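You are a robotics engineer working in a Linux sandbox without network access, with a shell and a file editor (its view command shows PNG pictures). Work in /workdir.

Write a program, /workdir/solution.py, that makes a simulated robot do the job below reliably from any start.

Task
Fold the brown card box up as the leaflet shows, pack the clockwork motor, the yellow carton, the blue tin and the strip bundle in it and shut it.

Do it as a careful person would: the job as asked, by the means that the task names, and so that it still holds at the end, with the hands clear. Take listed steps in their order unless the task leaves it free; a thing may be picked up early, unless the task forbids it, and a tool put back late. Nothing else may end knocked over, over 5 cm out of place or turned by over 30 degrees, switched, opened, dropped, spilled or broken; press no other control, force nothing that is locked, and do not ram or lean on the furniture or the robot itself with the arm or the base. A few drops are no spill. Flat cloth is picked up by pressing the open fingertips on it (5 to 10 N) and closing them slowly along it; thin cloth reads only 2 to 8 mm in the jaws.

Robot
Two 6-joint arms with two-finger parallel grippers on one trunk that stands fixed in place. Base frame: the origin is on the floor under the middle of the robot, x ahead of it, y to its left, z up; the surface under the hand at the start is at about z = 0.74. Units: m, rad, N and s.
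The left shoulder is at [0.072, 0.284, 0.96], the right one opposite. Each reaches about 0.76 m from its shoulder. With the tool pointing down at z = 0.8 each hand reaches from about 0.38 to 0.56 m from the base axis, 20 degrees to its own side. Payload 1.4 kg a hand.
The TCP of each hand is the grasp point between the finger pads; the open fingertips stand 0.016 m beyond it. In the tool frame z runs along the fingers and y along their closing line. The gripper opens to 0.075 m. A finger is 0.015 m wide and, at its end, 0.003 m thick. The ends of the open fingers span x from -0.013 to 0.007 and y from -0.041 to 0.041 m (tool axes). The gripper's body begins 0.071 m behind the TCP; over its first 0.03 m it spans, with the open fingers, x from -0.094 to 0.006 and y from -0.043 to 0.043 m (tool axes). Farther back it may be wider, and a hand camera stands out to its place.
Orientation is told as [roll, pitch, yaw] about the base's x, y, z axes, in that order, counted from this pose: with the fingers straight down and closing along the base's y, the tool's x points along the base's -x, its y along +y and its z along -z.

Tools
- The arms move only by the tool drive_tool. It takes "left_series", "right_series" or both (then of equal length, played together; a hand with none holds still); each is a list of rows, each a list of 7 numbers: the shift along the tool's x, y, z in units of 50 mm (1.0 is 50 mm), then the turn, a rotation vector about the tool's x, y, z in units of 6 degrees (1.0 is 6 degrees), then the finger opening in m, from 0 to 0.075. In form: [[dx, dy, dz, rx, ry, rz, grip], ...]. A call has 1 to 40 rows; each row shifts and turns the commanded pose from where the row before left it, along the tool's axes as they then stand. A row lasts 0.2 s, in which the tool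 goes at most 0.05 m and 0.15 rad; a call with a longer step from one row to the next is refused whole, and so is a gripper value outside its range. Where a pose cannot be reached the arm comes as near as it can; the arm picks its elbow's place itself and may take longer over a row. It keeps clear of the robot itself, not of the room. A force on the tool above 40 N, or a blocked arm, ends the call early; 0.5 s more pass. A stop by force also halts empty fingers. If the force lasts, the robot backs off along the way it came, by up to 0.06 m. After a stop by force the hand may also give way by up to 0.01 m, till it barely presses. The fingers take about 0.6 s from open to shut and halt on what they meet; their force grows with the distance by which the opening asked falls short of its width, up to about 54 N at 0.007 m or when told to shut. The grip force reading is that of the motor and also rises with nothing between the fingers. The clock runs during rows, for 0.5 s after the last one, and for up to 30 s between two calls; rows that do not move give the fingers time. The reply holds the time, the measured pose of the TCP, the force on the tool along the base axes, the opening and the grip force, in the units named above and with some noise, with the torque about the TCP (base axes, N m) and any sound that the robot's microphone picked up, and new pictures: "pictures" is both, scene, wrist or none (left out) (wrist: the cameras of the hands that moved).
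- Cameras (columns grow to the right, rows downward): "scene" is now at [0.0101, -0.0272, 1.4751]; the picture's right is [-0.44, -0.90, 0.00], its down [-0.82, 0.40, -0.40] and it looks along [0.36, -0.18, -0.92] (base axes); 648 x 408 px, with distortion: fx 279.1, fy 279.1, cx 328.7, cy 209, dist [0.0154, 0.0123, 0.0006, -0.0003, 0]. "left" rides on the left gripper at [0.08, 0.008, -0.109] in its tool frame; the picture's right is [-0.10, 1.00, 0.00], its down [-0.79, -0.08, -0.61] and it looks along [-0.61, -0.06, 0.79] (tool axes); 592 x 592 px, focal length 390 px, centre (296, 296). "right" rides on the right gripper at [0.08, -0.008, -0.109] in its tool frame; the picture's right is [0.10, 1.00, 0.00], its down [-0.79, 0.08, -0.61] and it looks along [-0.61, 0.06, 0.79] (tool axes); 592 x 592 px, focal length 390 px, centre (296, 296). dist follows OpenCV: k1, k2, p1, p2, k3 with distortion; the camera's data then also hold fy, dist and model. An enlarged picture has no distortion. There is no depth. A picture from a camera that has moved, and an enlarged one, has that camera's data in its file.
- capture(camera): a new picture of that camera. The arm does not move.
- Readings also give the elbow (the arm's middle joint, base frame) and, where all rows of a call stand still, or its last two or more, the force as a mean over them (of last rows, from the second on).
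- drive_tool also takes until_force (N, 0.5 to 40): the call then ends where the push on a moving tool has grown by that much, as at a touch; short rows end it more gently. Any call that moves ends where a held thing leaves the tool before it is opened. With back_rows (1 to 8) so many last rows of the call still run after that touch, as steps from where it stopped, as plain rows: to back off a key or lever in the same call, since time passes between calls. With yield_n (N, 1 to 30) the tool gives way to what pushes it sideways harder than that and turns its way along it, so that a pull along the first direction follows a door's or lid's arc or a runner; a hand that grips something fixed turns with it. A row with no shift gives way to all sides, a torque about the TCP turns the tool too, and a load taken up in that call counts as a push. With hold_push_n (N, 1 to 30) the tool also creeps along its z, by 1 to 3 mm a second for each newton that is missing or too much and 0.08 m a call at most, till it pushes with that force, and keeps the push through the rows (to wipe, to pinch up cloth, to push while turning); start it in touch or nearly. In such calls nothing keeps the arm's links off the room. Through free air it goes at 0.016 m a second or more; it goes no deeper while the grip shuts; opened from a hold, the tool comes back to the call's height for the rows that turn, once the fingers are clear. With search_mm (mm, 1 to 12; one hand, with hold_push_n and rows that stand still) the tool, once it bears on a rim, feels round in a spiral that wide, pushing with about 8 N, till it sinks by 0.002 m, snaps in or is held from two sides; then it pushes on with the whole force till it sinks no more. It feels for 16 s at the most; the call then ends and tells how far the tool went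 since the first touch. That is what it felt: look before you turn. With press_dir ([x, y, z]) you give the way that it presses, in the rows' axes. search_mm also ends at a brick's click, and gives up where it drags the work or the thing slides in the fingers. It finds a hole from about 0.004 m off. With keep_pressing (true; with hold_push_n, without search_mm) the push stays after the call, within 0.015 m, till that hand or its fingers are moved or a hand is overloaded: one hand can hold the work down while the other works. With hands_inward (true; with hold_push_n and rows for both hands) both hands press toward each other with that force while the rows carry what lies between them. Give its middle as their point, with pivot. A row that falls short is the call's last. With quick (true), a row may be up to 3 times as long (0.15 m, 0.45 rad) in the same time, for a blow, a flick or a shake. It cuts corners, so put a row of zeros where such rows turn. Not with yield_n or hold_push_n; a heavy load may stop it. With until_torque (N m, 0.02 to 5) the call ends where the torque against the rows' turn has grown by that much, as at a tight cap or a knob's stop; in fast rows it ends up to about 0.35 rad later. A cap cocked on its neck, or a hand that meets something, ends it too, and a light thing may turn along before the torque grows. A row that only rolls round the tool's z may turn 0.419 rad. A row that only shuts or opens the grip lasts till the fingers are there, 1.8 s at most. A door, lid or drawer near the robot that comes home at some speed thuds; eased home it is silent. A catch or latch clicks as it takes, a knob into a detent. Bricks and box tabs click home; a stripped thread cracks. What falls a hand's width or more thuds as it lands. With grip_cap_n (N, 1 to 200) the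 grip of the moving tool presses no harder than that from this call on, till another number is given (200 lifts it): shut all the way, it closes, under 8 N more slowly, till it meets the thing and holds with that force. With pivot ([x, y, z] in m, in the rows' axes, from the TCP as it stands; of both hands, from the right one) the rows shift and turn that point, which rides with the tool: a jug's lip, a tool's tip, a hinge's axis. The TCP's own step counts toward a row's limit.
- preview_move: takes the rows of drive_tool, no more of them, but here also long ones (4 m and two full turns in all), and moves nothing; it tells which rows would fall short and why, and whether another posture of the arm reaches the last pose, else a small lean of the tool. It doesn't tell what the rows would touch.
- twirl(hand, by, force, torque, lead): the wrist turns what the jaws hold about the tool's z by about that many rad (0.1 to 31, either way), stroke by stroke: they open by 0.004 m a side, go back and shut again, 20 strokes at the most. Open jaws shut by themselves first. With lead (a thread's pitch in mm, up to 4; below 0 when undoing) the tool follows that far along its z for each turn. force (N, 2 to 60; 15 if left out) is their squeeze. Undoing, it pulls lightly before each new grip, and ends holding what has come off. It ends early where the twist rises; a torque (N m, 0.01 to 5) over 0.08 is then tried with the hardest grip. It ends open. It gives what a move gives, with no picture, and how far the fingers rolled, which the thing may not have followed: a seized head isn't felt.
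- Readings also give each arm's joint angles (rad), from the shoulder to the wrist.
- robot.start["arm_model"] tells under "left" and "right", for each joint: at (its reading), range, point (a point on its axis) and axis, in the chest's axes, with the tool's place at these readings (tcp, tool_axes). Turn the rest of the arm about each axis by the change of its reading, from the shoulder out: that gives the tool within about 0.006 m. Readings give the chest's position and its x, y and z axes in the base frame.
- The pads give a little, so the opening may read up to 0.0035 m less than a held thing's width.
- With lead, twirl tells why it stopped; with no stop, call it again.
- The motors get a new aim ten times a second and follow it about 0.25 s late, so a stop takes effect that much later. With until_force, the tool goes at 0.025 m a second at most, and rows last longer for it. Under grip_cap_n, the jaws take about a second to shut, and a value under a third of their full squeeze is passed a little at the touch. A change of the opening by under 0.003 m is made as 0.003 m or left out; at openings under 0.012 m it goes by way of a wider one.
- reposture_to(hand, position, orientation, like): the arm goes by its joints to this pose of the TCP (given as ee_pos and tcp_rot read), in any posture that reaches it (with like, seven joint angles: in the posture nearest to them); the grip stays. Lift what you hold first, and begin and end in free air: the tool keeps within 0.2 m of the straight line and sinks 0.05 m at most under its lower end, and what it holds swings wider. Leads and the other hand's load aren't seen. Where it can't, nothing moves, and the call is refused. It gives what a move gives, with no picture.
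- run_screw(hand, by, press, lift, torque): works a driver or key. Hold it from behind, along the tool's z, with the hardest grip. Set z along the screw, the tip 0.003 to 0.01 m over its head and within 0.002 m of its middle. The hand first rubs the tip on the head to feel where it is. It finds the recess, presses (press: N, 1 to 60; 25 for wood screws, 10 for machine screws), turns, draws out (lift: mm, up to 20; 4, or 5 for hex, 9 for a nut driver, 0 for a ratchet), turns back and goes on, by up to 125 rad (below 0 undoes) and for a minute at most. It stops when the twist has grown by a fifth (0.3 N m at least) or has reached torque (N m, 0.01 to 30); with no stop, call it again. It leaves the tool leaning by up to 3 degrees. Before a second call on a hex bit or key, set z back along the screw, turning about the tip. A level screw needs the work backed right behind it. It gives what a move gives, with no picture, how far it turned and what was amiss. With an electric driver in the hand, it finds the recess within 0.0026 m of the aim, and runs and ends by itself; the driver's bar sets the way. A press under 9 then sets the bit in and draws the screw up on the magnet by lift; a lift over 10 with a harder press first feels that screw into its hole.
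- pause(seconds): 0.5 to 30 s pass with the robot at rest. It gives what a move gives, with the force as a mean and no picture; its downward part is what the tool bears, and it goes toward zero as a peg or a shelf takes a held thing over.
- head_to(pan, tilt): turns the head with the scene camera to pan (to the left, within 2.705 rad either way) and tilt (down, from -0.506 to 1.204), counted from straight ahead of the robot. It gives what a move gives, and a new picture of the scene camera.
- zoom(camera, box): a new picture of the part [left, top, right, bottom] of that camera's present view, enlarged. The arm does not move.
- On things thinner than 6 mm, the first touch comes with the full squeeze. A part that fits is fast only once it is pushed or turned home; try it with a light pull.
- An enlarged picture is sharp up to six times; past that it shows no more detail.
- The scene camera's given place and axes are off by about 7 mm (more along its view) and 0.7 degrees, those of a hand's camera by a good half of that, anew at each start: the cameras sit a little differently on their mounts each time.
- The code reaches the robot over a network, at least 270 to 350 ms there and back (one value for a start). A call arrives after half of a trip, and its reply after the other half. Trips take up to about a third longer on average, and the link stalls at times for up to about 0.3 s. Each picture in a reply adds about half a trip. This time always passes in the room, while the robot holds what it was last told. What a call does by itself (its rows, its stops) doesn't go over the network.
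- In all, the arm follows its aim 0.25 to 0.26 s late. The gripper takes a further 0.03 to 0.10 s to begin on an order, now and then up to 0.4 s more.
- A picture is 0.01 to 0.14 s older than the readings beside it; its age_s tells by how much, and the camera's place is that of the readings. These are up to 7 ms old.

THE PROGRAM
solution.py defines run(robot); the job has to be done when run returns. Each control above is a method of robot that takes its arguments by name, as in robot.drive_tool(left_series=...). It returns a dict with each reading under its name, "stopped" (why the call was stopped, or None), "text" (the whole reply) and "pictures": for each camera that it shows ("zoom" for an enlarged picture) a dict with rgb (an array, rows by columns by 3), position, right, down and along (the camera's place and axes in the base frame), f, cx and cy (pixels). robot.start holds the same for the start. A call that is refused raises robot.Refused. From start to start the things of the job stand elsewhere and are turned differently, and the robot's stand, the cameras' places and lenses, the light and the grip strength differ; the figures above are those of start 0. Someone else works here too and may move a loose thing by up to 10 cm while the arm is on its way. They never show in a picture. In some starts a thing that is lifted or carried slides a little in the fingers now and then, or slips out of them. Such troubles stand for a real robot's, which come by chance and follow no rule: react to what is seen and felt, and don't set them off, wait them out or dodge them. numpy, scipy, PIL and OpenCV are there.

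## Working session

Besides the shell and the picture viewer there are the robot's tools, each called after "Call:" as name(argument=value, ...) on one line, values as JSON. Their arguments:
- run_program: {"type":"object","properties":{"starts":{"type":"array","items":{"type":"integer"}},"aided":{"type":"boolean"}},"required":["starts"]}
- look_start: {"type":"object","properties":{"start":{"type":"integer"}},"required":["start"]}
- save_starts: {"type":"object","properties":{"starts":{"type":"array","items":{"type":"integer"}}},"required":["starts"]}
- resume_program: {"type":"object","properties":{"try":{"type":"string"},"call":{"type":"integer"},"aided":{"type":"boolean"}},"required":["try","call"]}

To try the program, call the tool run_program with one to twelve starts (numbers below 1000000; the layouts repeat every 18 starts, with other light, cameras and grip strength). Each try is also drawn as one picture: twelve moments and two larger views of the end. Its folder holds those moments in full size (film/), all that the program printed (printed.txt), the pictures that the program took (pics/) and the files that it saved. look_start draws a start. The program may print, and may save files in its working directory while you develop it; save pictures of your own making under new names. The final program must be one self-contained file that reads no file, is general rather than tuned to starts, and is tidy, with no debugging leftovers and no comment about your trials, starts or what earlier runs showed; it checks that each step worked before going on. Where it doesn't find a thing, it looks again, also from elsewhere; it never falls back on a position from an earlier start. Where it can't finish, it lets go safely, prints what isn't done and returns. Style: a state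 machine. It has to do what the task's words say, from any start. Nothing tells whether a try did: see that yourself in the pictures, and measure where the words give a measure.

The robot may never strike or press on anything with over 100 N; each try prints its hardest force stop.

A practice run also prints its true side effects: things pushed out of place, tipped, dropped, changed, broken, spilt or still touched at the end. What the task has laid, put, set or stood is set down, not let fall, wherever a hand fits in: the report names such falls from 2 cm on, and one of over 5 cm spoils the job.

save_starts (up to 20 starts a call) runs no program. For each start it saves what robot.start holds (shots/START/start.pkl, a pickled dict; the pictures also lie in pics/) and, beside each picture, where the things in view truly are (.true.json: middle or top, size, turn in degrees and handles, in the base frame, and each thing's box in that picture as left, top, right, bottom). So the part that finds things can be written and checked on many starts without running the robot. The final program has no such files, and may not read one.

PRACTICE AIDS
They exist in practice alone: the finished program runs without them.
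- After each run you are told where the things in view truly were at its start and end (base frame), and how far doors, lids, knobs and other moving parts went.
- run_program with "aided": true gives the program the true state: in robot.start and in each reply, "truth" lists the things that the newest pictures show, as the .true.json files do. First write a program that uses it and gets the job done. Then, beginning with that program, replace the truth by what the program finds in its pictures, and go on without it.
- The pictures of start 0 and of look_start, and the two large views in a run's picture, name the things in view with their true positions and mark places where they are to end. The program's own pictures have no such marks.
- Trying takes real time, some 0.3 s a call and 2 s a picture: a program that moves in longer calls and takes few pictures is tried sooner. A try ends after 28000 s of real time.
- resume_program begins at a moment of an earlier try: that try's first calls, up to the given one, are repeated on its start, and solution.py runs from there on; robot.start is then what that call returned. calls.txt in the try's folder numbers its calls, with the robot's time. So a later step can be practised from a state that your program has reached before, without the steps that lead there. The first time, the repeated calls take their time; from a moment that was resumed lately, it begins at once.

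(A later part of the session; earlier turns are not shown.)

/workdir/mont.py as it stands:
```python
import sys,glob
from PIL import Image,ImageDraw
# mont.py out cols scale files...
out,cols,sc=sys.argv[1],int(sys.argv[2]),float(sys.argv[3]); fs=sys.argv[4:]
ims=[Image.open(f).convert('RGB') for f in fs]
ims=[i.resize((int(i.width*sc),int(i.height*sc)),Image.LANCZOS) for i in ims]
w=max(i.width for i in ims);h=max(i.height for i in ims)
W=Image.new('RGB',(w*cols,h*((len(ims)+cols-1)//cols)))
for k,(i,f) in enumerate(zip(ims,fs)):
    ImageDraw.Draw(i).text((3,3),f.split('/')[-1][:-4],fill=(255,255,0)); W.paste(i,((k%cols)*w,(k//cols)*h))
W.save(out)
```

```bash
cd /workdir && cat src/d_arm.py src/d2_plan.py src/dev2.py
```

```text
# ---------------------------------------------------------------- arms

OPEN = 0.075
APEX = np.array([0.006, 0.0, -0.002])


class Failed(Exception):
    """A step did not work out."""


class Goal:
    """A true fingertip pose, the opening, and the force with which the hand is to push there."""

    def __init__(self, p, R, grip=0.0, force=(0, 0, 0)):
        self.p, self.R, self.grip, self.force = np.array(p, float), R, grip, np.array(force, float)

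    def but(self, shift=(0, 0, 0), **changes):
        return Goal(**(dict(p=self.p + shift, R=self.R, grip=self.grip, force=self.force) | changes))

    def toward(self, other, t):
        return Goal(self.p + t * (other.p - self.p), matrix(t * rotvec(other.R @ self.R.T)) @ self.R,
                    self.grip + t * (other.grip - self.grip), self.force + t * (other.force - self.force))


class Arm:
    """Turns true poses into commands, and readings into true poses, with the arm's measured faults."""

    def __init__(self, hand, reply):
        self.hand = hand
        self.offset = np.zeros(6)
        self.mount = np.zeros(6)
        self.bias = np.zeros(3)
        self.rebase(reply)

    def reading(self, reply):
        R = Rot.from_euler('xyz', reply[self.hand + '_tcp_rot']).as_matrix() @ DOWN
        return np.array(reply[self.hand + '_ee_pos']) + TIP * R[:, 2], R

    def rebase(self, reply):
        self.command = self.reading(reply)
        self.update(reply)
        self.goal = Goal(self.p, self.R, self.opening)

    def update(self, reply):
        self.q = ik(self.hand, *self.reading(reply))[0]
        self.opening = reply[self.hand + '_opening']
        torque = STIFFNESS * (ik(self.hand, *self.command)[0] - self.q)
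        self.sag = FLEX * (holding_torque(self.hand, self.q) + torque)
        self.p, self.R = fk(self.hand, self.q + self.offset - self.sag)[:2]
        self.p -= self.bias
        self.force = np.linalg.lstsq(jacobian(self.hand, self.q)[:3].T / [[4], [4], [4], [1], [1], [1]], torque / [4, 4, 4, 1, 1, 1], rcond=None)[0]

    def joints_for(self, goal):
        q = ik(self.hand, goal.p + self.bias, goal.R)[0]
        torque = jacobian(self.hand, q)[:3].T @ goal.force
        return q - self.offset + FLEX * (holding_torque(self.hand, q) + torque) + torque / STIFFNESS

    def command_for(self, goal):
        return fk(self.hand, self.joints_for(goal))[:2]

    def room(self, goal):
        return min(ik(self.hand, goal.p, goal.R)[1], ik(self.hand, *self.command_for(goal))[1])

    def row(self, goal):
        (p0, R0), (p1, R1) = self.command, self.command_for(goal)
        self.command, self.goal = (p1, R1), goal
        shift = R0.T @ (p1 - TIP * R1[:, 2] - p0 + TIP * R0[:, 2])
        return [*map(float, shift / 0.05), *map(float, rotvec(R0.T @ R1) / np.radians(6)), float(np.clip(goal.grip, 0, OPEN))]

    def camera_change(self, view, q, sag, offset, mount):
        """Shift and turn from where a hand camera is read to be to where it truly is."""
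        (p0, R0), (p1, R1) = fk(self.hand, q)[:2], fk(self.hand, q + offset - sag)[:2]
        position = p1 + R1 @ (mount[:3] + matrix(mount[3:]) @ R0.T @ (view.position - p0))
        return np.r_[position - view.position, rotvec(R1 @ matrix(mount[3:]) @ R0.T)]

    def true_view(self, view):
        return view.moved(self.camera_change(view, self.q, self.sag, self.offset, self.mount))

    def measure_mount(self, view):
        """Finds the camera's place against the open fingertips that it sees."""
        apexes = finger_apexes(view)
        if apexes is None:
            return None
        p, R = fk(self.hand, self.q)[:2]
        rays = np.array([view.ray(apex) @ R for apex in apexes])
        depth = np.linalg.lstsq(np.c_[-rays[0], rays[1]], [0, self.opening + 0.0026, 0], rcond=None)[0]
        error = APEX - (view.position - p) @ R - depth @ rays / 2
        return error if np.abs(error).max() < 0.012 else None


class Rig:
    """Both arms and the cameras."""

    def __init__(self, robot):
        self.robot = robot
        self.reply = robot.start
        self.arms = {hand: Arm(hand, robot.start) for hand in HANDS}
        self.gain = {camera: white_balance(camera, picture) for camera, picture in robot.start['pictures'].items()}
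        self.scene = View(robot.start['pictures']['scene'], self.gain['scene'])
        self.scene_change = np.zeros(6)
        self.edge, self.wall, self.leaflet = 0.2, 0.38, 0.52

    def rows_needed(self, hand, a, b, pace, spin):
        (p0, R0), (p1, R1) = self.arms[hand].command_for(a), self.arms[hand].command_for(b)
        return max(np.linalg.norm(p1 - p0) / pace, np.linalg.norm(rotvec(R0.T @ R1)) / spin)

    def plan(self, tracks, pace, spin):
        now = {hand: self.arms[hand].goal for hand in tracks}
        rows = {hand: [] for hand in tracks}
        for k in range(max(map(len, tracks.values()))):
            then = {hand: track[min(k, len(track) - 1)] or now[hand] for hand, track in tracks.items()}
            count = int(max(self.rows_needed(hand, now[hand], then[hand], pace, spin) for hand in tracks)) + 1
            for hand in tracks:
                rows[hand] += [now[hand].toward(then[hand], (i + 1) / count) for i in range(count)]
            now = then
        return rows

    def move(self, tracks, pace=0.035, spin=0.11, rest=0, **options):
        """Plays each hand's list of goals (None: stay), in step with the other's; pace and spin are per row."""
        rows = self.plan(tracks, pace, spin)
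        rows = {hand: goals + goals[-1:] * rest for hand, goals in rows.items()}
        count = max(map(len, rows.values()))
        for first in range(0, count, 40):
            series = {hand + '_series': [self.arms[hand].row(goal) for goal in goals[first:first + 40]] for hand, goals in rows.items()}
            extra = {key: value for key, value in options.items() if key != 'pictures' or first + 40 >= count}
            self.reply = self.robot.drive_tool(**series, **extra)
            if self.reply['stopped'] or 'out of reach' in self.reply['text']:
                log('CUT', self.reply['stopped'], [l for l in self.reply['text'].split('\n') if 'reach' in l])
                for arm in self.arms.values():
                    arm.rebase(self.reply)
                raise Failed('a move was cut short')
            for arm in self.arms.values():
                arm.update(self.reply)

    def touch_down(self, goals, others={}):
        """Lowers fingertips on to the surface that their goals lie on, and learns how far their heights are off."""
        self.move({hand: [goal.but(shift=(0, 0, -0.006), force=(0, 0, -1.5))] for hand, goal in goals.items()} | others, pace=0.012, rest=1)
        for hand, goal in goals.items():
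            arm = self.arms[hand]
            error = np.clip(arm.p[2] - goal.p[2], -0.006, 0.009)
            arm.bias[2] += error
            arm.goal = arm.goal.but(shift=(0, 0, -error))
            arm.update(self.reply)
            log('   touch', hand, round(error * 1000, 1), round(arm.bias[2] * 1000, 1), arm.force)

    def hand_view(self, hand):
        picture = self.reply['pictures'].get(hand) or self.robot.capture(camera=hand)['pictures'][hand]
        return View(picture, self.gain[hand])

    def aim_head(self, pan, tilt):
        self.scene = View(self.robot.head_to(pan=pan, tilt=tilt)['pictures']['scene'], self.gain['scene'])
        return self.scene

    def close_view(self, points, margin=8):
        """The head camera's enlarged picture round some points."""
        pixels = self.scene.moved(self.scene_change).project(np.asarray(points))
        low, high = np.maximum(pixels.min(0) - margin, 0), np.minimum(pixels.max(0) + margin, self.scene.size)
        picture = self.robot.zoom(camera='scene', box=[int(v) for v in (*low, *high)])['pictures']['zoom']
        return View(picture, self.gain['scene']).moved(self.scene_change)


def calibrate(rig, box, shots):
    """Fits the blank's place and the faults of arms and cameras to the places found for the cameras."""
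    guess = box.pose

    def misfit(x):
        centre, spin = box.origin + [x[0], x[1], 0], rot(Z, x[2])
        parts = [x[3:6] / 0.005, x[6:9] / 0.008]
        for i in range(2):
            parts += [x[9 + 9 * i:15 + 9 * i] / [0.01, 0.01, 0.025, 0.03, 0.03, 0.04], x[15 + 9 * i:18 + 9 * i] / 0.005]
        for hand, view, q, sag, found, weight in shots:
            if hand is None:
                change = x[3:9]
            else:
                arm, own = rig.arms[hand], x[9 + 9 * HANDS.index(hand):][:9]
                change = arm.camera_change(view, q, sag, own[:6], np.r_[arm.mount[:3], own[6:]])
            position = box.origin + spin.T @ (view.position + change[:3] - centre)
            parts.append(weight @ np.r_[position - view.position - found[:3], rotvec(spin.T @ matrix(change[3:]) @ matrix(found[3:]).T)])
        return np.concatenate(parts)

    fit = least_squares(misfit, np.zeros(27), loss='soft_l1', f_scale=2.0, x_scale=0.005, max_nfev=20)
    x = fit.x
    rig.scene_change = x[3:9]
    for i, hand in enumerate(HANDS):
        arm = rig.arms[hand]
        arm.offset, arm.mount[3:] = x[9 + 9 * i:15 + 9 * i], x[15 + 9 * i:18 + 9 * i]
        arm.goal = Goal(*fk(hand, ik(hand, *arm.command)[0] + arm.offset - arm.sag)[:2], arm.goal.grip)
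        arm.update(rig.reply)
    log('calibrated', np.abs(fit.fun).max().round(1), np.sqrt((fit.fun ** 2).mean()).round(2), (x[:9] * 1000).round(1), [(np.degrees(a.offset).round(1), (a.mount * 1000).round(1)) for a in rig.arms.values()])
    return Box(guess[0] + x[0], guess[1] + x[1], guess[2] + np.degrees(x[2]))


def shot(rig, hand, view, box):
    """One picture's evidence for calibrate, or None if the blank's outline is not found in it."""
    if hand is None:
        found, play = locate_camera(view, box, (20, 8, 4, 3), np.repeat([0.01, 0.015], 3)), 1e-8 * np.eye(6)
        q = sag = None
    else:
        found = locate_camera(view, box, (45, 25, 12, 6, 3, 3), np.repeat([0.012, 0.06], 3))
        q, sag = rig.arms[hand].q, rig.arms[hand].sag
        _, _, places, axes = fk(hand, q)
        lever = np.vstack([np.cross(axes, view.position - places).T, axes.T])
        play = lever @ lever.T * 0.0025 ** 2 + 1e-7 * np.eye(6)
    if found is None:
        return None
    spread = np.linalg.inv(found[1] + np.eye(6)) + play
    return hand, view, q, sag, found[0], np.linalg.cholesky(np.linalg.inv(spread)).T


# ---------------------------------------------------------------- choosing poses


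def panel_points(name, step=14.0):
    corners = np.array(PANELS[name][3], float)
    grid = np.stack(np.meshgrid(*[np.arange(a + 3, b, step) for a, b in zip(corners.min(0), corners.max(0))]), -1).reshape(-1, 2)
    points = np.vstack([grid[inside(corners, grid)], EDGES[name][0][::2]])
    return np.c_[points, np.full(len(points), CARD / 2)]


POINTS = {name: panel_points(name) for name in PANELS}


def raised_card(*boxes):
    points = np.vstack([box.on(name, POINTS[name]) for box in boxes for name in PANELS])
    return points[points[:, 2] > TABLE + 0.015]


def links(rig, hand, goals):
    """Capsules of an arm at its goals, both where it is told to go and where it comes to lie."""
    arm = rig.arms[hand]
    postures = [(arm.joints_for(goal), goal.grip) for goal in goals]
    postures += [(ik(hand, goal.p, goal.R)[0], goal.grip) for goal in goals if goal.force.any()]
    return np.vstack([capsules(hand, *posture) for posture in postures])


def room(rig, hand, goals, other=None, card=None, fingers=False):
    """The least room (m) that an arm has at these goals: to its joints' ends, the robot, the room, the other arm and the card."""
    arm = rig.arms[hand]
    least = np.inf
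    for goal in goals:
        told, (lies, play) = arm.joints_for(goal), ik(hand, goal.p, goal.R)
        least = min(least, 0.15 * min(play, (told - Q_LOW).min(), (Q_HIGH - told).min(), told[2] - FORE_BEND - 0.15))
        if least < -0.02:
            return least
        told, lies = capsules(hand, told, goal.grip), capsules(hand, lies, goal.grip)
        middles, radii = beads(lies[2:-4])
        least = min(least, body_clearance(told), body_clearance(lies), (middles[:, 2] - radii).min() - TABLE - 0.01,
                    rig.wall - (middles[:, 1] + radii).max(), leaflet_clearance(rig, *beads(lies[2:])))
        if other is not None:
            least = min(least, clearance(np.vstack([told, lies]), other) - 0.015)
        if card is not None and len(card):
            middles, radii = beads(lies[2:] if fingers else lies[2:-4])
            least = min(least, (cdist(middles, card).min(1) - radii).min())
    return least


def leaflet_clearance(rig, middles, radii):
    return (rig.leaflet + 0.25 * (middles[:, 2] - TABLE) - middles[:, 0] - radii).min()


def choose(room_of, *ranges, enough=0.02):
    """Settings, one from each range, that leave enough room or else the most; a range lists its values by preference."""
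    picks = [0] * len(ranges)
    known = {}

    def merit(picks):
        key = tuple(picks)
        if key not in known:
            known[key] = min(room_of(*[values[k] for values, k in zip(ranges, picks)]), enough) - 0.0004 * sum(picks)
        return known[key]

    while True:
        near = [picks[:i] + [k] + picks[i + 1:] for i, values in enumerate(ranges) for k in range(len(values))]
        best = max(near, key=merit)
        if merit(best) <= merit(picks) and merit(picks) < enough / 2:
            best = max([list(map(int, row)) for row in np.random.default_rng(len(known)).integers(list(map(len, ranges)), size=(60, len(ranges)))], key=merit)
        if merit(best) <= merit(picks):
            log('   choose', [values[k] for values, k in zip(ranges, picks)], round(merit(picks) * 1000), len(known))
            return [values[k] for values, k in zip(ranges, picks)]
        picks = best


def other_hand(hand):
    return HANDS[1 - HANDS.index(hand)]


def finger(box, hand, point, lean=25, pitch=0, yaw=90, grip=0.0, force=(0, 0, 0), pad=None):
    """A goal in the box's axes for the shut fingertips, or for the tip of the finger on the side that pad points to.

    The hand leans to its own side, pitches away from the robot, and has its camera toward the robot at yaw 0."""
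    s = SIDE[hand]
    R = box.tool(-s * yaw, s * lean, pitch)
    p = box.at(*point) - 0.005 * np.clip(-5 * R[2, 0], -1, 1) * R[:, 0]
    if pad is not None:
        p -= np.sign(R[:, 1] @ box.R @ pad) * grip / 2 * R[:, 1]
    return Goal(p, R, grip, box.R @ np.array(force, float))


def holder(rig, hand, box, xs, ys, force, work, boxes):
    """A pose in which a hand presses the card down, clear of the other hand's work and of the raised card."""
    other, card = links(rig, other_hand(hand), work), raised_card(*boxes)

    def goal(x, y, *turns):
        return finger(box, hand, (x, y, CARD), *turns, force=force)

    return goal(*choose(lambda *settings: room(rig, hand, [goal(*settings)], other, card, True),
                        xs, ys, (25, 15, 35, 5, 45), (0, 10, -10, 20, -20, 30), (90, 70, 110, 50, 130)))


import pickle, time
_log = open('log.txt', 'w', buffering=1)
np.set_printoptions(precision=1, suppress=True, linewidth=200)
def log(*a): print(*a, file=_log)
NAMES = {'left side': 'far', 'right side': 'near', 'left front ear': 'far front ear', 'right front ear': 'near front ear', 'front wall': 'front', 'wall top': 'top', 'inner wall': 'inner',
         'left back ear': 'far back ear', 'right back ear': 'near back ear', 'back wall': 'back', 'lid': 'lid', 'left lid wing': 'far wing', 'right lid wing': 'near wing', 'lid flap': 'flap'}
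SHORT = {'far': 'FS', 'near': 'NS', 'far front ear': 'FFE', 'near front ear': 'NFE', 'front': 'FW', 'top': 'WT', 'inner': 'IW', 'far back ear': 'FBE', 'near back ear': 'NBE', 'back': 'BW', 'lid': 'LID', 'far wing': 'FWG', 'near wing': 'NWG', 'flap': 'FL'}
def true_box(r):
    T = {t['name']: t for t in r.get('truth', [])}
    if 'brown card box' not in T: return None
    b = T['brown card box']; yaw = b['yaw'] % 360
    ang = {v: T['brown card box ' + k]['now'] for k, v in NAMES.items() if 'brown card box ' + k in T}
    P = [(np.array(PANELS[v][1]), np.array(T['brown card box ' + k]['pivot'][:2]) * 1000) for k, v in NAMES.items() if 'brown card box ' + k in T and PANELS[v][0] == 'base']
    B = Box(*b['centre'][:2], yaw, ang); B.tilt = b['tilt']; B.z = b['centre'][2]; B.seen = set(ang); B.T = T
    if len(P) > 1 and b['tilt'] == 0:
        a = np.array([p[0] for p in P] + [(0, 0)], float); w = np.array([p[1] for p in P] + [np.array(b['centre'][:2]) * 1000])
        a0, w0 = a - a.mean(0), w - w.mean(0)
        y2 = np.degrees(np.arctan2((a0[:, 0] * w0[:, 1] - a0[:, 1] * w0[:, 0]).sum(), (a0 * w0).sum())) % 360
        y2 = np.clip(y2, yaw - .5, yaw + .5); c = (w.mean(0) - turn(Z, y2)[:2, :2] @ a.mean(0)) / 1000
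        B.__init__(*c, y2, ang)
    return B
def show(rig, B, hands=HANDS, tag=''):
    f = lambda v: ' '.join('%.0f' % x for x in v)
    r = rig.reply; out = ['%.0f%s' % (r['t'], tag and ' ' + tag)]
    for h in hands:
        a = rig.arms[h]
        out.append('%s[%s]e[%s]F[%s]%s' % (h[0], f(B.local(a.p)), f((a.p - a.goal.p) @ B.R * 1000), f(a.force @ B.R), 'o%.1f' % (a.opening * 1000) if a.opening > 0.0005 else ''))
    T = truth(rig)
    if T: out += ['| %s %.0f%s' % (f(B.local(T.origin)[:2]), (T.pose[2] - B.pose[2] + 180) % 360 - 180, '/%.0f' % T.tilt if T.tilt else '')] + ['%s%.0f' % (SHORT[k], T.angles[k]) for k in SHORT if abs(T.angles[k]) > 1.5]
    log(*out)
    for line in r['text'].split('\n'):
        if line.strip() and not any(line.startswith(k) for k in ['t:', 'left_', 'right_', 'chest', 'head pan', 'left joints allow', 'right joints allow', 'stops so far']): log('   #', line[:150])
CN = 'upper elbow fore j4 j5 j6 rail1 rail2 stalk cam f f f f'.split()
_plan = Rig.plan
def _checked(self, tracks, pace, spin):
    rows = _plan(self, tracks, pace, spin)
    for h, G in rows.items():
        m = [self.arms[h].room(g) for g in G]; k = int(np.argmin(m))
        if m[k] < 0.01: log('   !! ik', h, k, len(G), np.array2string(self.arms[h].joints_for(G[k]), precision=2), round(m[k], 2))
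        m = [body_clearance(capsules(h, self.arms[h].joints_for(g), g.grip)) for g in G]; k = int(np.argmin(m))
        if m[k] < 0: log('   !! body', h, k, len(G), round(m[k], 3))
        m = [(lambda c: (np.minimum(c[:, 2], c[:, 5]) - c[:, 6]).min() - TABLE)(capsules(h, ik(h, g.p, g.R)[0], g.grip)[2:10]) for g in G]; k = int(np.argmin(m))
        if m[k] < 0.02: log('   !! low', h, k, len(G), round(m[k], 3))
    n = len(G); at = lambda h, k: rows[h][k] if h in rows else self.arms[h].goal
    gs = [clearance(*[capsules(h, self.arms[h].joints_for(at(h, k)), at(h, k).grip) for h in HANDS]) for k in range(n)]
    if min(gs) < 0.005:
        k = int(np.argmin(gs)); A, C = [capsules(h, self.arms[h].joints_for(at(h, k)), at(h, k).grip) for h in HANDS]
        D = np.array([[clearance(a[None], c[None]) for c in C] for a in A]); i, j = np.unravel_index(D.argmin(), D.shape)
        log('   !! gap', k, n, round(min(gs), 3), CN[i], CN[j])
    return rows
Rig.plan = _checked
import base64, zlib
class Counted:
    def __init__(s, robot, n=0): s._r, s.n, s.start, s.Refused = robot, n, robot.start, robot.Refused; s.truth = robot.start.get('truth', [])
    def __getattr__(s, name):
        def f(**k):
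            r = getattr(s._r, name)(**k); s.n += 1
            s.truth = r.get('truth', s.truth)
            return r
        return f
def truth(rig):
    T = true_box({'truth': rig.robot.truth})
    if T is None: return None
    g = getattr(rig, 'gauge', None)
    if g is not None:
        a, b = g; R = turn(Z, b[2] - a[2])[:2, :2]
        T.__init__(*(b[:2] + R @ (T.pose[:2] - a[:2])), T.pose[2] + b[2] - a[2], T.angles)
    if hasattr(rig, 'last'):
        for k in PANELS:
            if k not in T.seen: T.angles[k] = rig.last.get(k, 0.0)
    rig.last = dict(T.angles)
    return T
def save(rig, name, **more):
    d = {k: v for k, v in rig.__dict__.items() if k not in ('robot', 'reply', 'arms', 'scene')}
    sc = dict(rig.scene.__dict__, rgb=None)
    arms = {h: dict(a.__dict__, goal=a.goal.__dict__) for h, a in rig.arms.items()}
    open('state_%s.txt' % name, 'w').write(base64.b64encode(zlib.compress(pickle.dumps((rig.robot.n, d, sc, arms, more)))).decode())
    log('== %s call %d' % (name, rig.robot.n))
def load(robot, text):
    n, d, sc, arms, more = pickle.loads(zlib.decompress(base64.b64decode(text)))
    rig = object.__new__(Rig); rig.leaflet = 0.63; rig.__dict__.update(d, robot=Counted(robot, n), reply=robot.start, arms={}, scene=object.__new__(View)); rig.scene.__dict__.update(sc)
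    for h, a in arms.items():
        rig.arms[h] = object.__new__(Arm); rig.arms[h].__dict__.update({'bias': np.zeros(3)} | a, goal=Goal(**a['goal']))
    return rig, more
def snap(rig, B, wrist=()):
    rig.close_view([B.at(x, y, z) for x in (-150, 150) for y in (-200, 300) for z in (0, 100)], 0)
    for h in wrist: rig.robot.capture(camera=h)
def peek(rig, B, x, y, z, r=90):
    rig.close_view([B.at(x + a, y + b, z) for a in (-r, r) for b in (-r, r)], 0)
def pad(B, x, y, z, R, grip, side, force=(0, 0, 0)):
    """goal with the pad tip of the finger lying toward box direction `side` at x,y,z"""
    s = np.sign(R[:, 1] @ B.R @ np.array(side, float))
    return Goal(B.at(x, y, z) - s * grip / 2 * R[:, 1] - 0.005 * R[:, 0], R, grip, B.R @ np.array(force, float))
def GG(B, x, y, z, R, grip=0.0, force=(0, 0, 0)):
    return Goal(B.at(x, y, z) - 0.005 * R[:, 0], R, grip, B.R @ np.array(force, float))
cs = lambda a: (np.cos(np.radians(a)), np.sin(np.radians(a)))
```

```bash
cd /workdir && cat src/c_see.py src/e_start.py src/z_dev.py s1.py last.sh dry.py; ls runs | tail -5
```

```text
# ---------------------------------------------------------------- pictures


class View:
    """A picture with its camera. The rows of axes are the picture's right, its down and its line of sight."""

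    def __init__(self, picture, gain):
        self.rgb = np.asarray(picture['rgb'], np.float32) * np.float32(gain)
        self.position = np.array(picture['position'], float)
        self.axes = matrix(rotvec(np.array([picture[k] for k in ('right', 'down', 'along')], float)))
        self.focal = np.array([picture['f'], picture.get('fy', picture['f'])])
        self.centre = np.array([picture['cx'], picture['cy']], float)
        self.dist = picture.get('dist')
        self.size = np.array(self.rgb.shape[1::-1])

    def moved(self, change):
        view = object.__new__(View)
        view.__dict__.update(self.__dict__, position=self.position + change[:3], axes=self.axes @ matrix(change[3:6]).T)
        return view

    def project(self, points):
        local = (points - self.position) @ self.axes.T
        xy = local[..., :2] / np.maximum(local[..., 2:], 1e-3)
        if self.dist is not None:
            k1, k2, p1, p2, k3 = self.dist
            x, y = xy[..., 0], xy[..., 1]
            r2 = x * x + y * y
            radial = 1 + r2 * (k1 + r2 * (k2 + r2 * k3))
            xy = np.stack([x * radial + 2 * p1 * x * y + p2 * (r2 + 2 * x * x), y * radial + p1 * (r2 + 2 * y * y) + 2 * p2 * x * y], -1)
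        return self.centre + self.focal * xy

    def ray(self, pixel):
        return unit(np.r_[(np.asarray(pixel) - self.centre) / self.focal, 1.0] @ self.axes)

    def shows(self, pixels, margin=3):
        return ((pixels > margin) & (pixels < self.size - margin)).all(-1)

    def sample(self, pixels):
        at = np.clip(pixels - 0.5, -9, 2000).astype(np.float32)
        return cv2.remap(self.rgb, at[..., 0], at[..., 1], cv2.INTER_LINEAR)


def white_balance(camera, picture):
    """Gains that turn grey things grey: the walls and arms for the head camera, the gripper's body for a hand's."""
    rgb = np.asarray(picture['rgb'], float)
    pixels = rgb.reshape(-1, 3)
    bright = pixels.sum(1) > np.percentile(pixels.sum(1), 75)
    grey = np.median(pixels[bright], 0) if camera == 'scene' else rgb[510:, 130:460].mean((0, 1))
    return grey.mean() / grey


def warmth(rgb):
    """About 0.16 on the brown card, 0 on the robot and -0.1 on the table."""
    return (rgb[..., 0] - rgb[..., 2]) / (rgb.sum(-1) + 10)


def is_card(rgb):
    red, green, blue = np.moveaxis(rgb, -1, 0)
    return (warmth(rgb) > 0.09) & (warmth(rgb) < 0.27) & (green > blue + 0.25 * (red - blue)) & (green < red + 3)


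def table_grid(cell, x_range=(0.05, 0.85), y_range=(-0.75, 0.7), height=0.0):
    x, y = np.meshgrid(np.arange(*x_range, cell), np.arange(*y_range, cell), indexing='ij')
    return np.stack([x, y, np.full_like(x, TABLE + height)], -1)


def find_blank(view, cell=0.006):
    """The flat blank's place, roughly, by laying its outline over the table seen from above."""
    grid = table_grid(cell, (-0.3, 1.15), (-0.8, 0.8))
    rgb = view.sample(view.project(grid))
    evidence = is_card(rgb).astype(np.float32) - (warmth(rgb) < -0.04)
    half = int(0.37 / cell)
    best = (0.0, None)
    for yaw in range(0, 360, 3):
        mask = np.zeros((2 * half + 1,) * 2, np.uint8)
        for panel in PANELS.values():
            corners = np.array(panel[3]) @ turn(Z, yaw)[:2, :2].T / 1000 / cell + half
            cv2.fillPoly(mask, [np.round(corners[:, ::-1] * 16).astype(np.int32)], 1, shift=4)
        pattern = 2.0 * mask - cv2.dilate(mask, np.ones((7, 7), np.uint8))
        score = cv2.matchTemplate(evidence, pattern.astype(np.float32), cv2.TM_CCORR) / mask.sum()
        i, j = np.unravel_index(score.argmax(), score.shape)
        if score[i, j] > best[0]:
            best = (score[i, j], Box(*grid[i + half, j + half, :2], yaw))
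    return best[1] if best[0] > 0.55 else None


def blank_outline(box):
    points = np.vstack([EDGES[name][0] for name in PANELS])
    normals = np.vstack([EDGES[name][1] for name in PANELS])
    free = ~np.any([inside(panel[3], points + 4 * normals) for panel in PANELS.values()], 0)
    return box.on('base', np.c_[points[free], np.full(free.sum(), CARD)]), np.c_[normals[free], np.zeros(free.sum())] @ box.R.T


def image_normals(view, points, outward, tangent):
    pixels = view.project(points)
    along = view.project(points + 0.001 * tangent) - pixels
    normals = along[:, ::-1] * [1, -1] / (np.linalg.norm(along, axis=1, keepdims=True) + 1e-9)
    return pixels, normals * np.sign(((view.project(points + 0.001 * outward) - pixels) * normals).sum(1, keepdims=True))


def card_rim(view, pixels, normals, reach):
    """Along each normal, the place where card gives way to table, and whether there is one."""
    steps = np.arange(-reach - 4, reach + 10.1, 0.5)
    rgb = view.sample(pixels[:, None] + normals[:, None] * steps[:, None])
    warm = warmth(rgb)
    fall = -ndimage.gaussian_filter1d(rgb[..., 0] - rgb[..., 2], 1.5, axis=1, order=1)
    fits = (np.roll(warm, 6, 1) > 0.09) & (np.min([np.roll(warm, -k, 1) for k in (6, 10, 14, 19)], 0) < -0.035)
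    score = np.where(fits & (np.abs(steps) <= reach), fall, 0)
    rows, k = np.arange(len(pixels)), np.clip(score.argmax(1), 1, len(steps) - 2)
    before, peak, after = fall[rows, k - 1], fall[rows, k], fall[rows, k + 1]
    offset = steps[k] + 0.5 * np.clip((before - after) / (2 * (before - 2 * peak + after) - 1e-9), -1, 1)
    return pixels + normals * offset[:, None], (score[rows, k] > 1.5) & view.shows(pixels)


def locate_camera(view, box, reaches, spread):
    """Shift and turn of the camera that lay the flat blank's outline on the picture, with their weight matrix."""
    points, outward = blank_outline(box)
    change = np.zeros(6)
    for reach in reaches:
        pixels, normals = image_normals(view.moved(change), points, outward, np.cross(Z, outward))
        rim, found = card_rim(view, pixels, normals, reach)
        if found.sum() < 40:
            return None

        def misfit(x):
            return np.r_[((view.moved(x).project(points[found]) - rim[found]) * normals[found]).sum(1), x / spread]

        fit = least_squares(misfit, change, loss='cauchy', f_scale=max(reach / 5, 0.6), x_scale=0.002, max_nfev=12)
        change = fit.x
    if np.percentile(np.abs(fit.fun), 70) > 0.8:
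        return None
    return change, fit.jac[:-6].T @ fit.jac[:-6]


def finger_apexes(view):
    """Pixels of the two open fingertips in a hand camera's picture with card behind them."""
    warm = cv2.GaussianBlur(warmth(view.rgb), (0, 0), 0.8)
    apexes = []
    for left in (150, 360):
        window = warm[205:310, left:left + 90]
        finger, card = np.percentile(window[-30:], 10), np.median(window[:20])
        mask = cv2.resize(window, None, fx=4, fy=4, interpolation=cv2.INTER_CUBIC) < (finger + card) / 2
        labels, _ = ndimage.label(cv2.morphologyEx(mask.astype(np.uint8), cv2.MORPH_OPEN, np.ones((9, 9), np.uint8)))
        v, u = np.nonzero(labels == np.bincount(labels[-1], minlength=2)[1:].argmax() + 1)
        if card - finger < 0.06 or len(v) < 2000 or v.min() < 8:
            return None
        top = v < v.min() + 16
        apexes.append((left + (u[top].mean() + 0.5) / 4, 205 + (v[top].mean() + 0.5) / 4))
    return np.array(apexes)


def is_table(rgb):
    red, green, blue = np.moveaxis(rgb, -1, 0)
    return (warmth(rgb) < -0.045) & (green > red + 0.3 * (blue - red))


def table_extent(view, box, cell=0.005):
    """The table's near edge (x) and its left end (y), as far as the picture shows them."""
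    grid = table_grid(cell, y_range=(-0.9, 0.9))
    blue = cv2.morphologyEx(is_table(view.sample(view.project(grid))).astype(np.uint8), cv2.MORPH_OPEN, np.ones((5, 5), np.uint8))
    labels, _ = ndimage.label(blue)
    seen = grid[(np.bincount(labels.ravel()) > 300)[labels] & (labels > 0)]
    return np.percentile(seen[:, 0], 0.5), max(np.percentile(seen[:, 1], 99.9), box.origin[1] + 0.35)


def tool(yaw=0.0, about_x=0.0, about_y=0.0):
    return turn(Y, about_y) @ turn(X, about_x) @ turn(Z, yaw) @ DOWN


def parked(rig, hand):
    return Goal([0.29, min(rig.wall - 0.14, 0.4) if hand == 'left' else -0.46, 0.94], tool(), OPEN)


def reachable(rig, hand, goal, room=0.15):
    """Whether the arm takes this pose with room to spare and clear of the robot's own plate and the wall."""
    q, left = ik(hand, goal.p, goal.R)
    parts = capsules(hand, q, goal.grip)[3:]
    ends, radii = np.vstack([parts[:, :3], parts[:, 3:6]]), np.tile(parts[:, 6], 2)
    return left > room and ((ends[:, 0] - radii > 0.185) | (ends[:, 2] - radii > 0.97)).all() and (ends[:, 1] + radii < rig.wall - 0.02).all()


def looking_at(rig, hand, target, yaw, lean, pitch, distance, off_axis=20.0):
    """A pose near the one given from which the hand's camera has target this far off the fingers' direction."""
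    s, angle = SIDE[hand], np.radians(off_axis)
    changes = [(a, b, c) for a in range(-40, 41, 20) for b in range(-10, 21, 10) for c in range(-30, 31, 10)]
    for a, b, c in sorted(changes, key=lambda change: np.linalg.norm(np.multiply(change, (0.5, 1, 1)))):
        R = tool(-s * (yaw + a), -s * (lean + b), pitch + c)
        goal = Goal(target - R @ ([0.08, 0, -0.125] + distance * np.array([-np.sin(angle), 0, np.cos(angle)])), R, OPEN)
        if reachable(rig, hand, goal) and goal.p[2] > TABLE + 0.06:
            return goal
    return None


SURVEY = ((90, 70, 0, -10, 0.23, 32), (110, 90, 30, 0, 0.3, 20), (100, 45, 20, -20, 0.33, 20), (90, 0, 25, -10, 0.3, 20), (120, 10, -5, -20, 0.28, 20))


def survey(rig):
    box = find_blank(rig.scene)
    rig.edge, rig.wall = table_extent(rig.scene, box)
    rig.move({hand: [rig.arms[hand].goal.but(shift=(0, 0, 0.01)), parked(rig, hand)] for hand in HANDS})
    box = find_blank(rig.aim_head(-0.1, 1.1))
    if box is None:
        raise Failed('the blank is not in view')
    view = rig.close_view(blank_outline(box)[0])
    box = calibrate(rig, box, [shot(rig, None, view, box)])
    shots = [shot(rig, None, view, box)]
    for hand in HANDS:
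        s, arm = SIDE[hand], rig.arms[hand]
        mounts = []
        for along, *pose in SURVEY:
            goal = looking_at(rig, hand, box.at(0, 70 - s * along, 0), *pose)
            if goal is not None:
                rig.move({hand: [goal]}, pictures='wrist')
                view = rig.hand_view(hand)
                mounts.append(arm.measure_mount(view))
                shots.append(shot(rig, hand, view, box))
        log(hand, [None if m is None else (m * 1000).round(1) for m in mounts], [x is not None for x in shots])
        arm.mount[:3] = np.median([m for m in mounts if m is not None], 0)
        rig.move({hand: [parked(rig, hand)]})
    return calibrate(rig, box, [x for x in shots if x is not None])


def press(box, hand, x, y, force, yaw=90, lean=30, pitch=0):
    """Shut fingertips pressing on the flat card."""
    s = SIDE[hand]
    return Goal(box.at(x, y, CARD + 2), box.tool(-s * yaw, s * lean, pitch), 0.0, (0, 0, -force))


def above(goal, height, **changes):
    return goal.but(shift=(0, 0, height), force=(0, 0, 0), **changes)


def slide_blank(rig, box, target, push=7.0):
    """Draws the blank over the table with a fingertip of each hand."""
    spots = {'left': (0, -70), 'right': (0, 190)}
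    start = {hand: press(box, hand, *spots[hand], push, 70, 25) for hand in HANDS}
    rig.move({hand: [above(start[hand], 0.09), above(start[hand], 0.02)] for hand in HANDS})
    tracks = {hand: [start[hand]] for hand in HANDS}
    for t in np.linspace(0, 1, 5):
        now = Box(*(box.pose + t * (target.pose - box.pose)))
        for hand in HANDS:
            way = target.at(*spots[hand], 0) - box.at(*spots[hand], 0)
            goal = press(now, hand, *spots[hand], push, 70, 25)
            tracks[hand].append(goal.but(force=goal.force + 0.45 * push * way / (np.linalg.norm(way) + 0.005)))
    rig.move(tracks, pace=0.012, rest=1)
    show(rig, target)
    rig.move({hand: [above(tracks[hand][-1], 0.003), above(tracks[hand][-1], 0.06)] for hand in HANDS}, pace=0.02)



def run(robot):
    import traceback
    try:
        main(robot)
    except Exception:
        log(*[l for l in traceback.format_exc().split('\n') if l.strip(' ^~')][-7:])
def main(robot):
    rig, more = load(robot, STATE)
    B = Box(*rig.pose); snap(rig, B)
    hold = GG(B, -120, 0, 3, B.tool(-90, 25, 10), 0, (0, 0, -15))
    g = 0.04; y = 20
    R = lambda t, l=28: B.tool(90, -l, t)
    rig.move({'left': [above(hold, 0.08), above(hold, 0.01)], 'right': [pad(B, 156, y, 80, R(8), g, X), pad(B, 156, y, 10, R(8), g, X)]})
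    rig.touch_down({'left': hold, 'right': pad(B, 156, y, 0, R(8), g, X)})
    rig.move({'right': [pad(B, 156, y, -2, R(8), g, X), pad(B, 141, y, -2.5, R(8), g, X), pad(B, 145, y, -2.5, R(8), g, X, (-6, 0, -1))], 'left': [hold, hold, hold.but(force=B.R @ [2, 0, -15])]}, pace=0.006); show(rig, B)
    def lift(a, t, d, N, l=28, f=None, g=g):
        c, s = cs(a); f = min(1.5, a * 0.07 + 0.3) if f is None else f
        p = B.local(B.at(-91.5 + 238 * c, y, 238 * s) + d / 1000 * R(t, 0)[:, 2])
        return pad(B, *p, R(t, l), g, X, N * np.array([-c, 0, -s]) + f * np.array([-s, 0, c]))
    for aa in ((4, 9), (15, 22), (30, 38), (45,), (52,)):
        rig.move({'right': [lift(a, 8, 0, min(11, 7 + a / 6)) for a in aa]}, pace=0.02); show(rig, B)
    rig.move({'right': [lift(a, 8, 0, 4, f=0) for a in (40, 30, 20)]}, pace=0.025); show(rig, B)
    rig.move({'right': [pad(B, 150, y, 60, R(10), g, X), pad(B, 160, y, 30, R(12), 0.06, X)], 'left': [hold]}, pace=0.02); show(rig, B)
    snap(rig, B, ['right']); save(rig, 'set')
    g = 0.06
    rig.move({'right': [pad(B, 156, y, -1, R(12), g, X), pad(B, 141, y, -1, R(12), g, X), pad(B, 143, y, -1, R(12), g, X, (-4, 0, 0))]}, pace=0.01); show(rig, B)
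    for k in ((8, 25, 5, 4, 28), (15, 45, 10, 4, 25), (22, 50, 28, 1, 25), (32, 52, 30, 0, 25), (42, 48, 32, 0, 25), (55, 35, 32, 0, 25)):
        rig.move({'right': [lift(*k, g=g)]}, pace=0.02); show(rig, B)
    rig.move({'right': [lift(55, 35, 32, 0, 25, g=0)]}, rest=2); show(rig, B)
    snap(rig, B, ['right']); save(rig, 'up')
#!/bin/bash
# last.sh cols scale pattern
cd /workdir; R=$(ls -d runs/* | sort -V | tail -1); cut -c1-210 $R/log.txt | tail -${4:-200}; [ -n "$1" ] && python3 mont.py pics/a.png $1 $2 $(ls $R/pics/*.png | grep -v /000_ | grep -E "$3")
"""kinematic dry run of a resumed solution.py"""
import os,sys; os.chdir('/tmp'); G={}
exec(open('/workdir/solution.py').read(),G); import numpy as np
class Robot:
    def pause(s,**k): pass
    start={'truth':[]}
    class Refused(Exception): pass
    def __getattr__(s,n):
        def f(**k):
            r={'stopped':None,'text':'','t':0,'pictures':{}}
            for h,a in RIG[0].arms.items():
                p,R=G['fk'](h,G['ik'](h,np.maximum(a.goal.p,[-9,-9,0.742])+a.bias,a.goal.R)[0]-a.offset+a.sag)[:2]
                r[h+'_ee_pos']=p-0.016*R[:,2]; r[h+'_tcp_rot']=G['Rot'].from_matrix(R@G['DOWN']).as_euler('xyz'); r[h+'_opening']=a.goal.grip; r[h+'_grasp_force']=0
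            return r
        return f
RIG=[]; load=G['load']
def ld(r,t):
    rig,m=load(r,t); RIG.append(rig); rig.reply={'t':0,'text':''}; return rig,m
G['load']=ld; G['snap']=G['peek']=lambda *a,**k:None
tr=G['truth']; G['truth']=lambda rig: G['Box'](*rig.pose,getattr(rig,'last',{})) if sys._getframe(1).f_code.co_name!='show' else None
G['run'](Robot())
L=open('log.txt').read().split('\n')
for i,l in enumerate(L):
    if '!!' in l or 'Error' in l or 'choose' in l: print(l[:600],'->',next((x[:40] for x in L[i+1:] if '!!' not in x),''))
print('dry done',len(L))
031_start5
032_start5
033_start5
034_start5
035_start5
```

Call:
resume_program(try="035_start5", call=57, aided=true)

```text
start 5: the program ran to its end; ended at 142 s after 8 calls; force stops 0; side effects: spares box is still touched; picture: runs/036_start5/film.png
truly, at the start (base frame, m): brown card box middle [0.406, -0.016, 0.741], turned -170.0 degrees; brown card box inside top [0.406, -0.018, 0.743], turned -170.0 degrees; yellow carton middle [0.293, 0.322, 0.751], turned 83.0 degrees; blue tin middle [0.36, 0.245, 0.751], turned 101.0 degrees; strip bundle middle [0.418, -0.434, 0.748], turned 124.0 degrees; brown card box right back ear middle [0.307, -0.143, 0.741], turned to 0.0 degrees (shut 90.0, open 0.0); brown card box right front ear middle [0.27, 0.069, 0.741], turned to -0.0 degrees (shut 90.0, open 0.0); brown card box right lid wing middle [0.336, -0.248, 0.741], turned to 0.0 degrees (shut 90.0, open 0.0); brown card box right side middle [0.288, -0.037, 0.741], turned to 0.0 degrees (shut 90.0, open 0.0); brown card box back wall middle [0.425, -0.124, 0.741], turned to -0.0 degrees (shut 90.0, open 0.0); brown card box wall top middle [0.382, 0.122, 0.741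], turned to -0.0 degrees (shut 90.0, open 0.0); brown card box inner wall middle [0.377, 0.152, 0.741], turned to -0.0 degrees (shut 90.0, open 0.0); brown card box front wall middle [0.387, 0.091, 0.741], turned to -0.0 degrees (shut 90.0, open 0.0); brown card box lid middle [0.442, -0.226, 0.741], turned to 0.0 degrees (shut 90.0, open 0.0); brown card box lid flap middle [0.459, -0.324, 0.741], turned to 0.0 degrees (shut 90.0, open 0.0); brown card box left back ear middle [0.542, -0.102, 0.741], turned to 0.0 degrees (shut 90.0, open 0.0)
truly, at the end (base frame, m): brown card box middle [0.417, -0.014, 0.741], turned -178.0 degrees; clockwork motor middle [0.646, -0.328, 0.751], turned 173.0 degrees; brown card box inside top [0.417, -0.016, 0.743], turned -178.0 degrees; yellow carton middle [0.293, 0.322, 0.751], turned 83.0 degrees; blue tin middle [0.36, 0.245, 0.751], turned 101.0 degrees; strip bundle middle [0.418, -0.434, 0.748], turned 124.0 degrees; brown card box back wall middle [0.421, -0.124, 0.742], turned to 2.1 degrees (shut 90.0, open 0.0); brown card box left side middle [0.516, -0.011, 0.768], turned to 73.6 degrees (shut 90.0, open 0.0); brown card box left front ear middle [0.513, 0.097, 0.768], turned to -1.2 degrees (shut 90.0, open 0.0); brown card box left back ear middle [0.521, -0.118, 0.768], turned to -1.3 degrees (shut 90.0, open 0.0); brown card box right back ear middle [0.318, -0.126, 0.767], turned to -1.3 degrees (shut 90.0, open 0.0); brown card box right side middle [0.315, -0.018, 0.767], turned to 66.7 degrees (shut 90.0, open 0.0); brown card box lid middle [0.425, -0.227, 0.745], turned to -1.2 degrees (shut 90.0, open 0.0); brown card box front wall middle [0.413, 0.095, 0.742], turned to 0.0 degrees (shut 90.0, open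 0.0); leaflet middle [0.721, -0.022, 0.873], turned -95.0 degrees; brown card box wall top middle [0.412, 0.126, 0.742], turned to -0.1 degrees (shut 90.0, open 0.0)
truly, parts that move: brown card box right back ear turns from 90 (shut) to 0 (open) degrees: 0 at the start, -3.1 to 0 on the way, -1.3 at the end; brown card box right front ear turns from 90 (shut) to 0 (open) degrees: -0 at the start, -0.2 to -0 on the way, -0.2 at the end; brown card box right lid wing turns from 90 (shut) to 0 (open) degrees: 0 at the start, 0 to 0 on the way, -0 at the end; brown card box right side turns from 90 (shut) to 0 (open) degrees: 0 at the start, 0 to 126.7 on the way, 66.7 at the end; brown card box back wall turns from 90 (shut) to 0 (open) degrees: -0 at the start, -0 to 20.1 on the way, 2.1 at the end; brown card box wall top turns from 90 (shut) to 0 (open) degrees: -0 at the start, -0.1 to -0 on the way, -0.1 at the end; brown card box inner wall turns from 90 (shut) to 0 (open) degrees: -0 at the start, -0 to -0 on the way, -0 at the end; brown card box front wall turns from 90 (shut) to 0 (open) degrees: -0 at the start, -0 to 1 on the way, 0 at the end
```

```bash
cd /workdir && ./last.sh 2 1 zoom
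```

```text
   choose [-40, 30, 5, 90] 20 16
   choose [-15, 45, 45, 0, 130] 16 57
   !! ik left 14 22 [ 0.41  1.33  0.24  1.28  1.14 -1.02] -0.17
131 l[-159 -37 13]e[1 -1 -0]F[-0 0 -0] r[-7 48 7]e[5 6 1]F[-1 -2 -22] | 0 0 0 FS26 NS67 BW3
134 l[-119 -38 35]e[7 -2 -2]F[4 1 1] r[-7 47 7]e[4 5 2]F[-4 -2 -22] | -0 -0 0 FS68 NS67 BW3
136 l[-85 -38 39]e[14 -2 -7]F[4 0 0] r[-8 47 7]e[4 5 2]F[-4 -2 -22] | -0 -0 0 FS104 NS67 FBE-2 BW2
137 l[-67 -38 31]e[7 -3 -10]F[5 -0 -1] r[-8 47 7]e[4 5 2]F[-4 -2 -22] | -0 -0 0 FS135 NS67 FBE-3 BW2
138 l[-68 -37 31]e[-5 -2 -3]F[4 -0 -3] r[-8 47 7]e[4 5 2]F[-4 -2 -22] | -0 -0 0 FS136 NS67 FFE-3 FBE-4 BW2
141 l[-126 -38 85]e[2 -2 -6]F[0 -0 1] r[-6 45 7]e[6 3 2]F[-1 -1 -22] | -0 -0 0 FS74 NS67 BW2
== sides call 65
```

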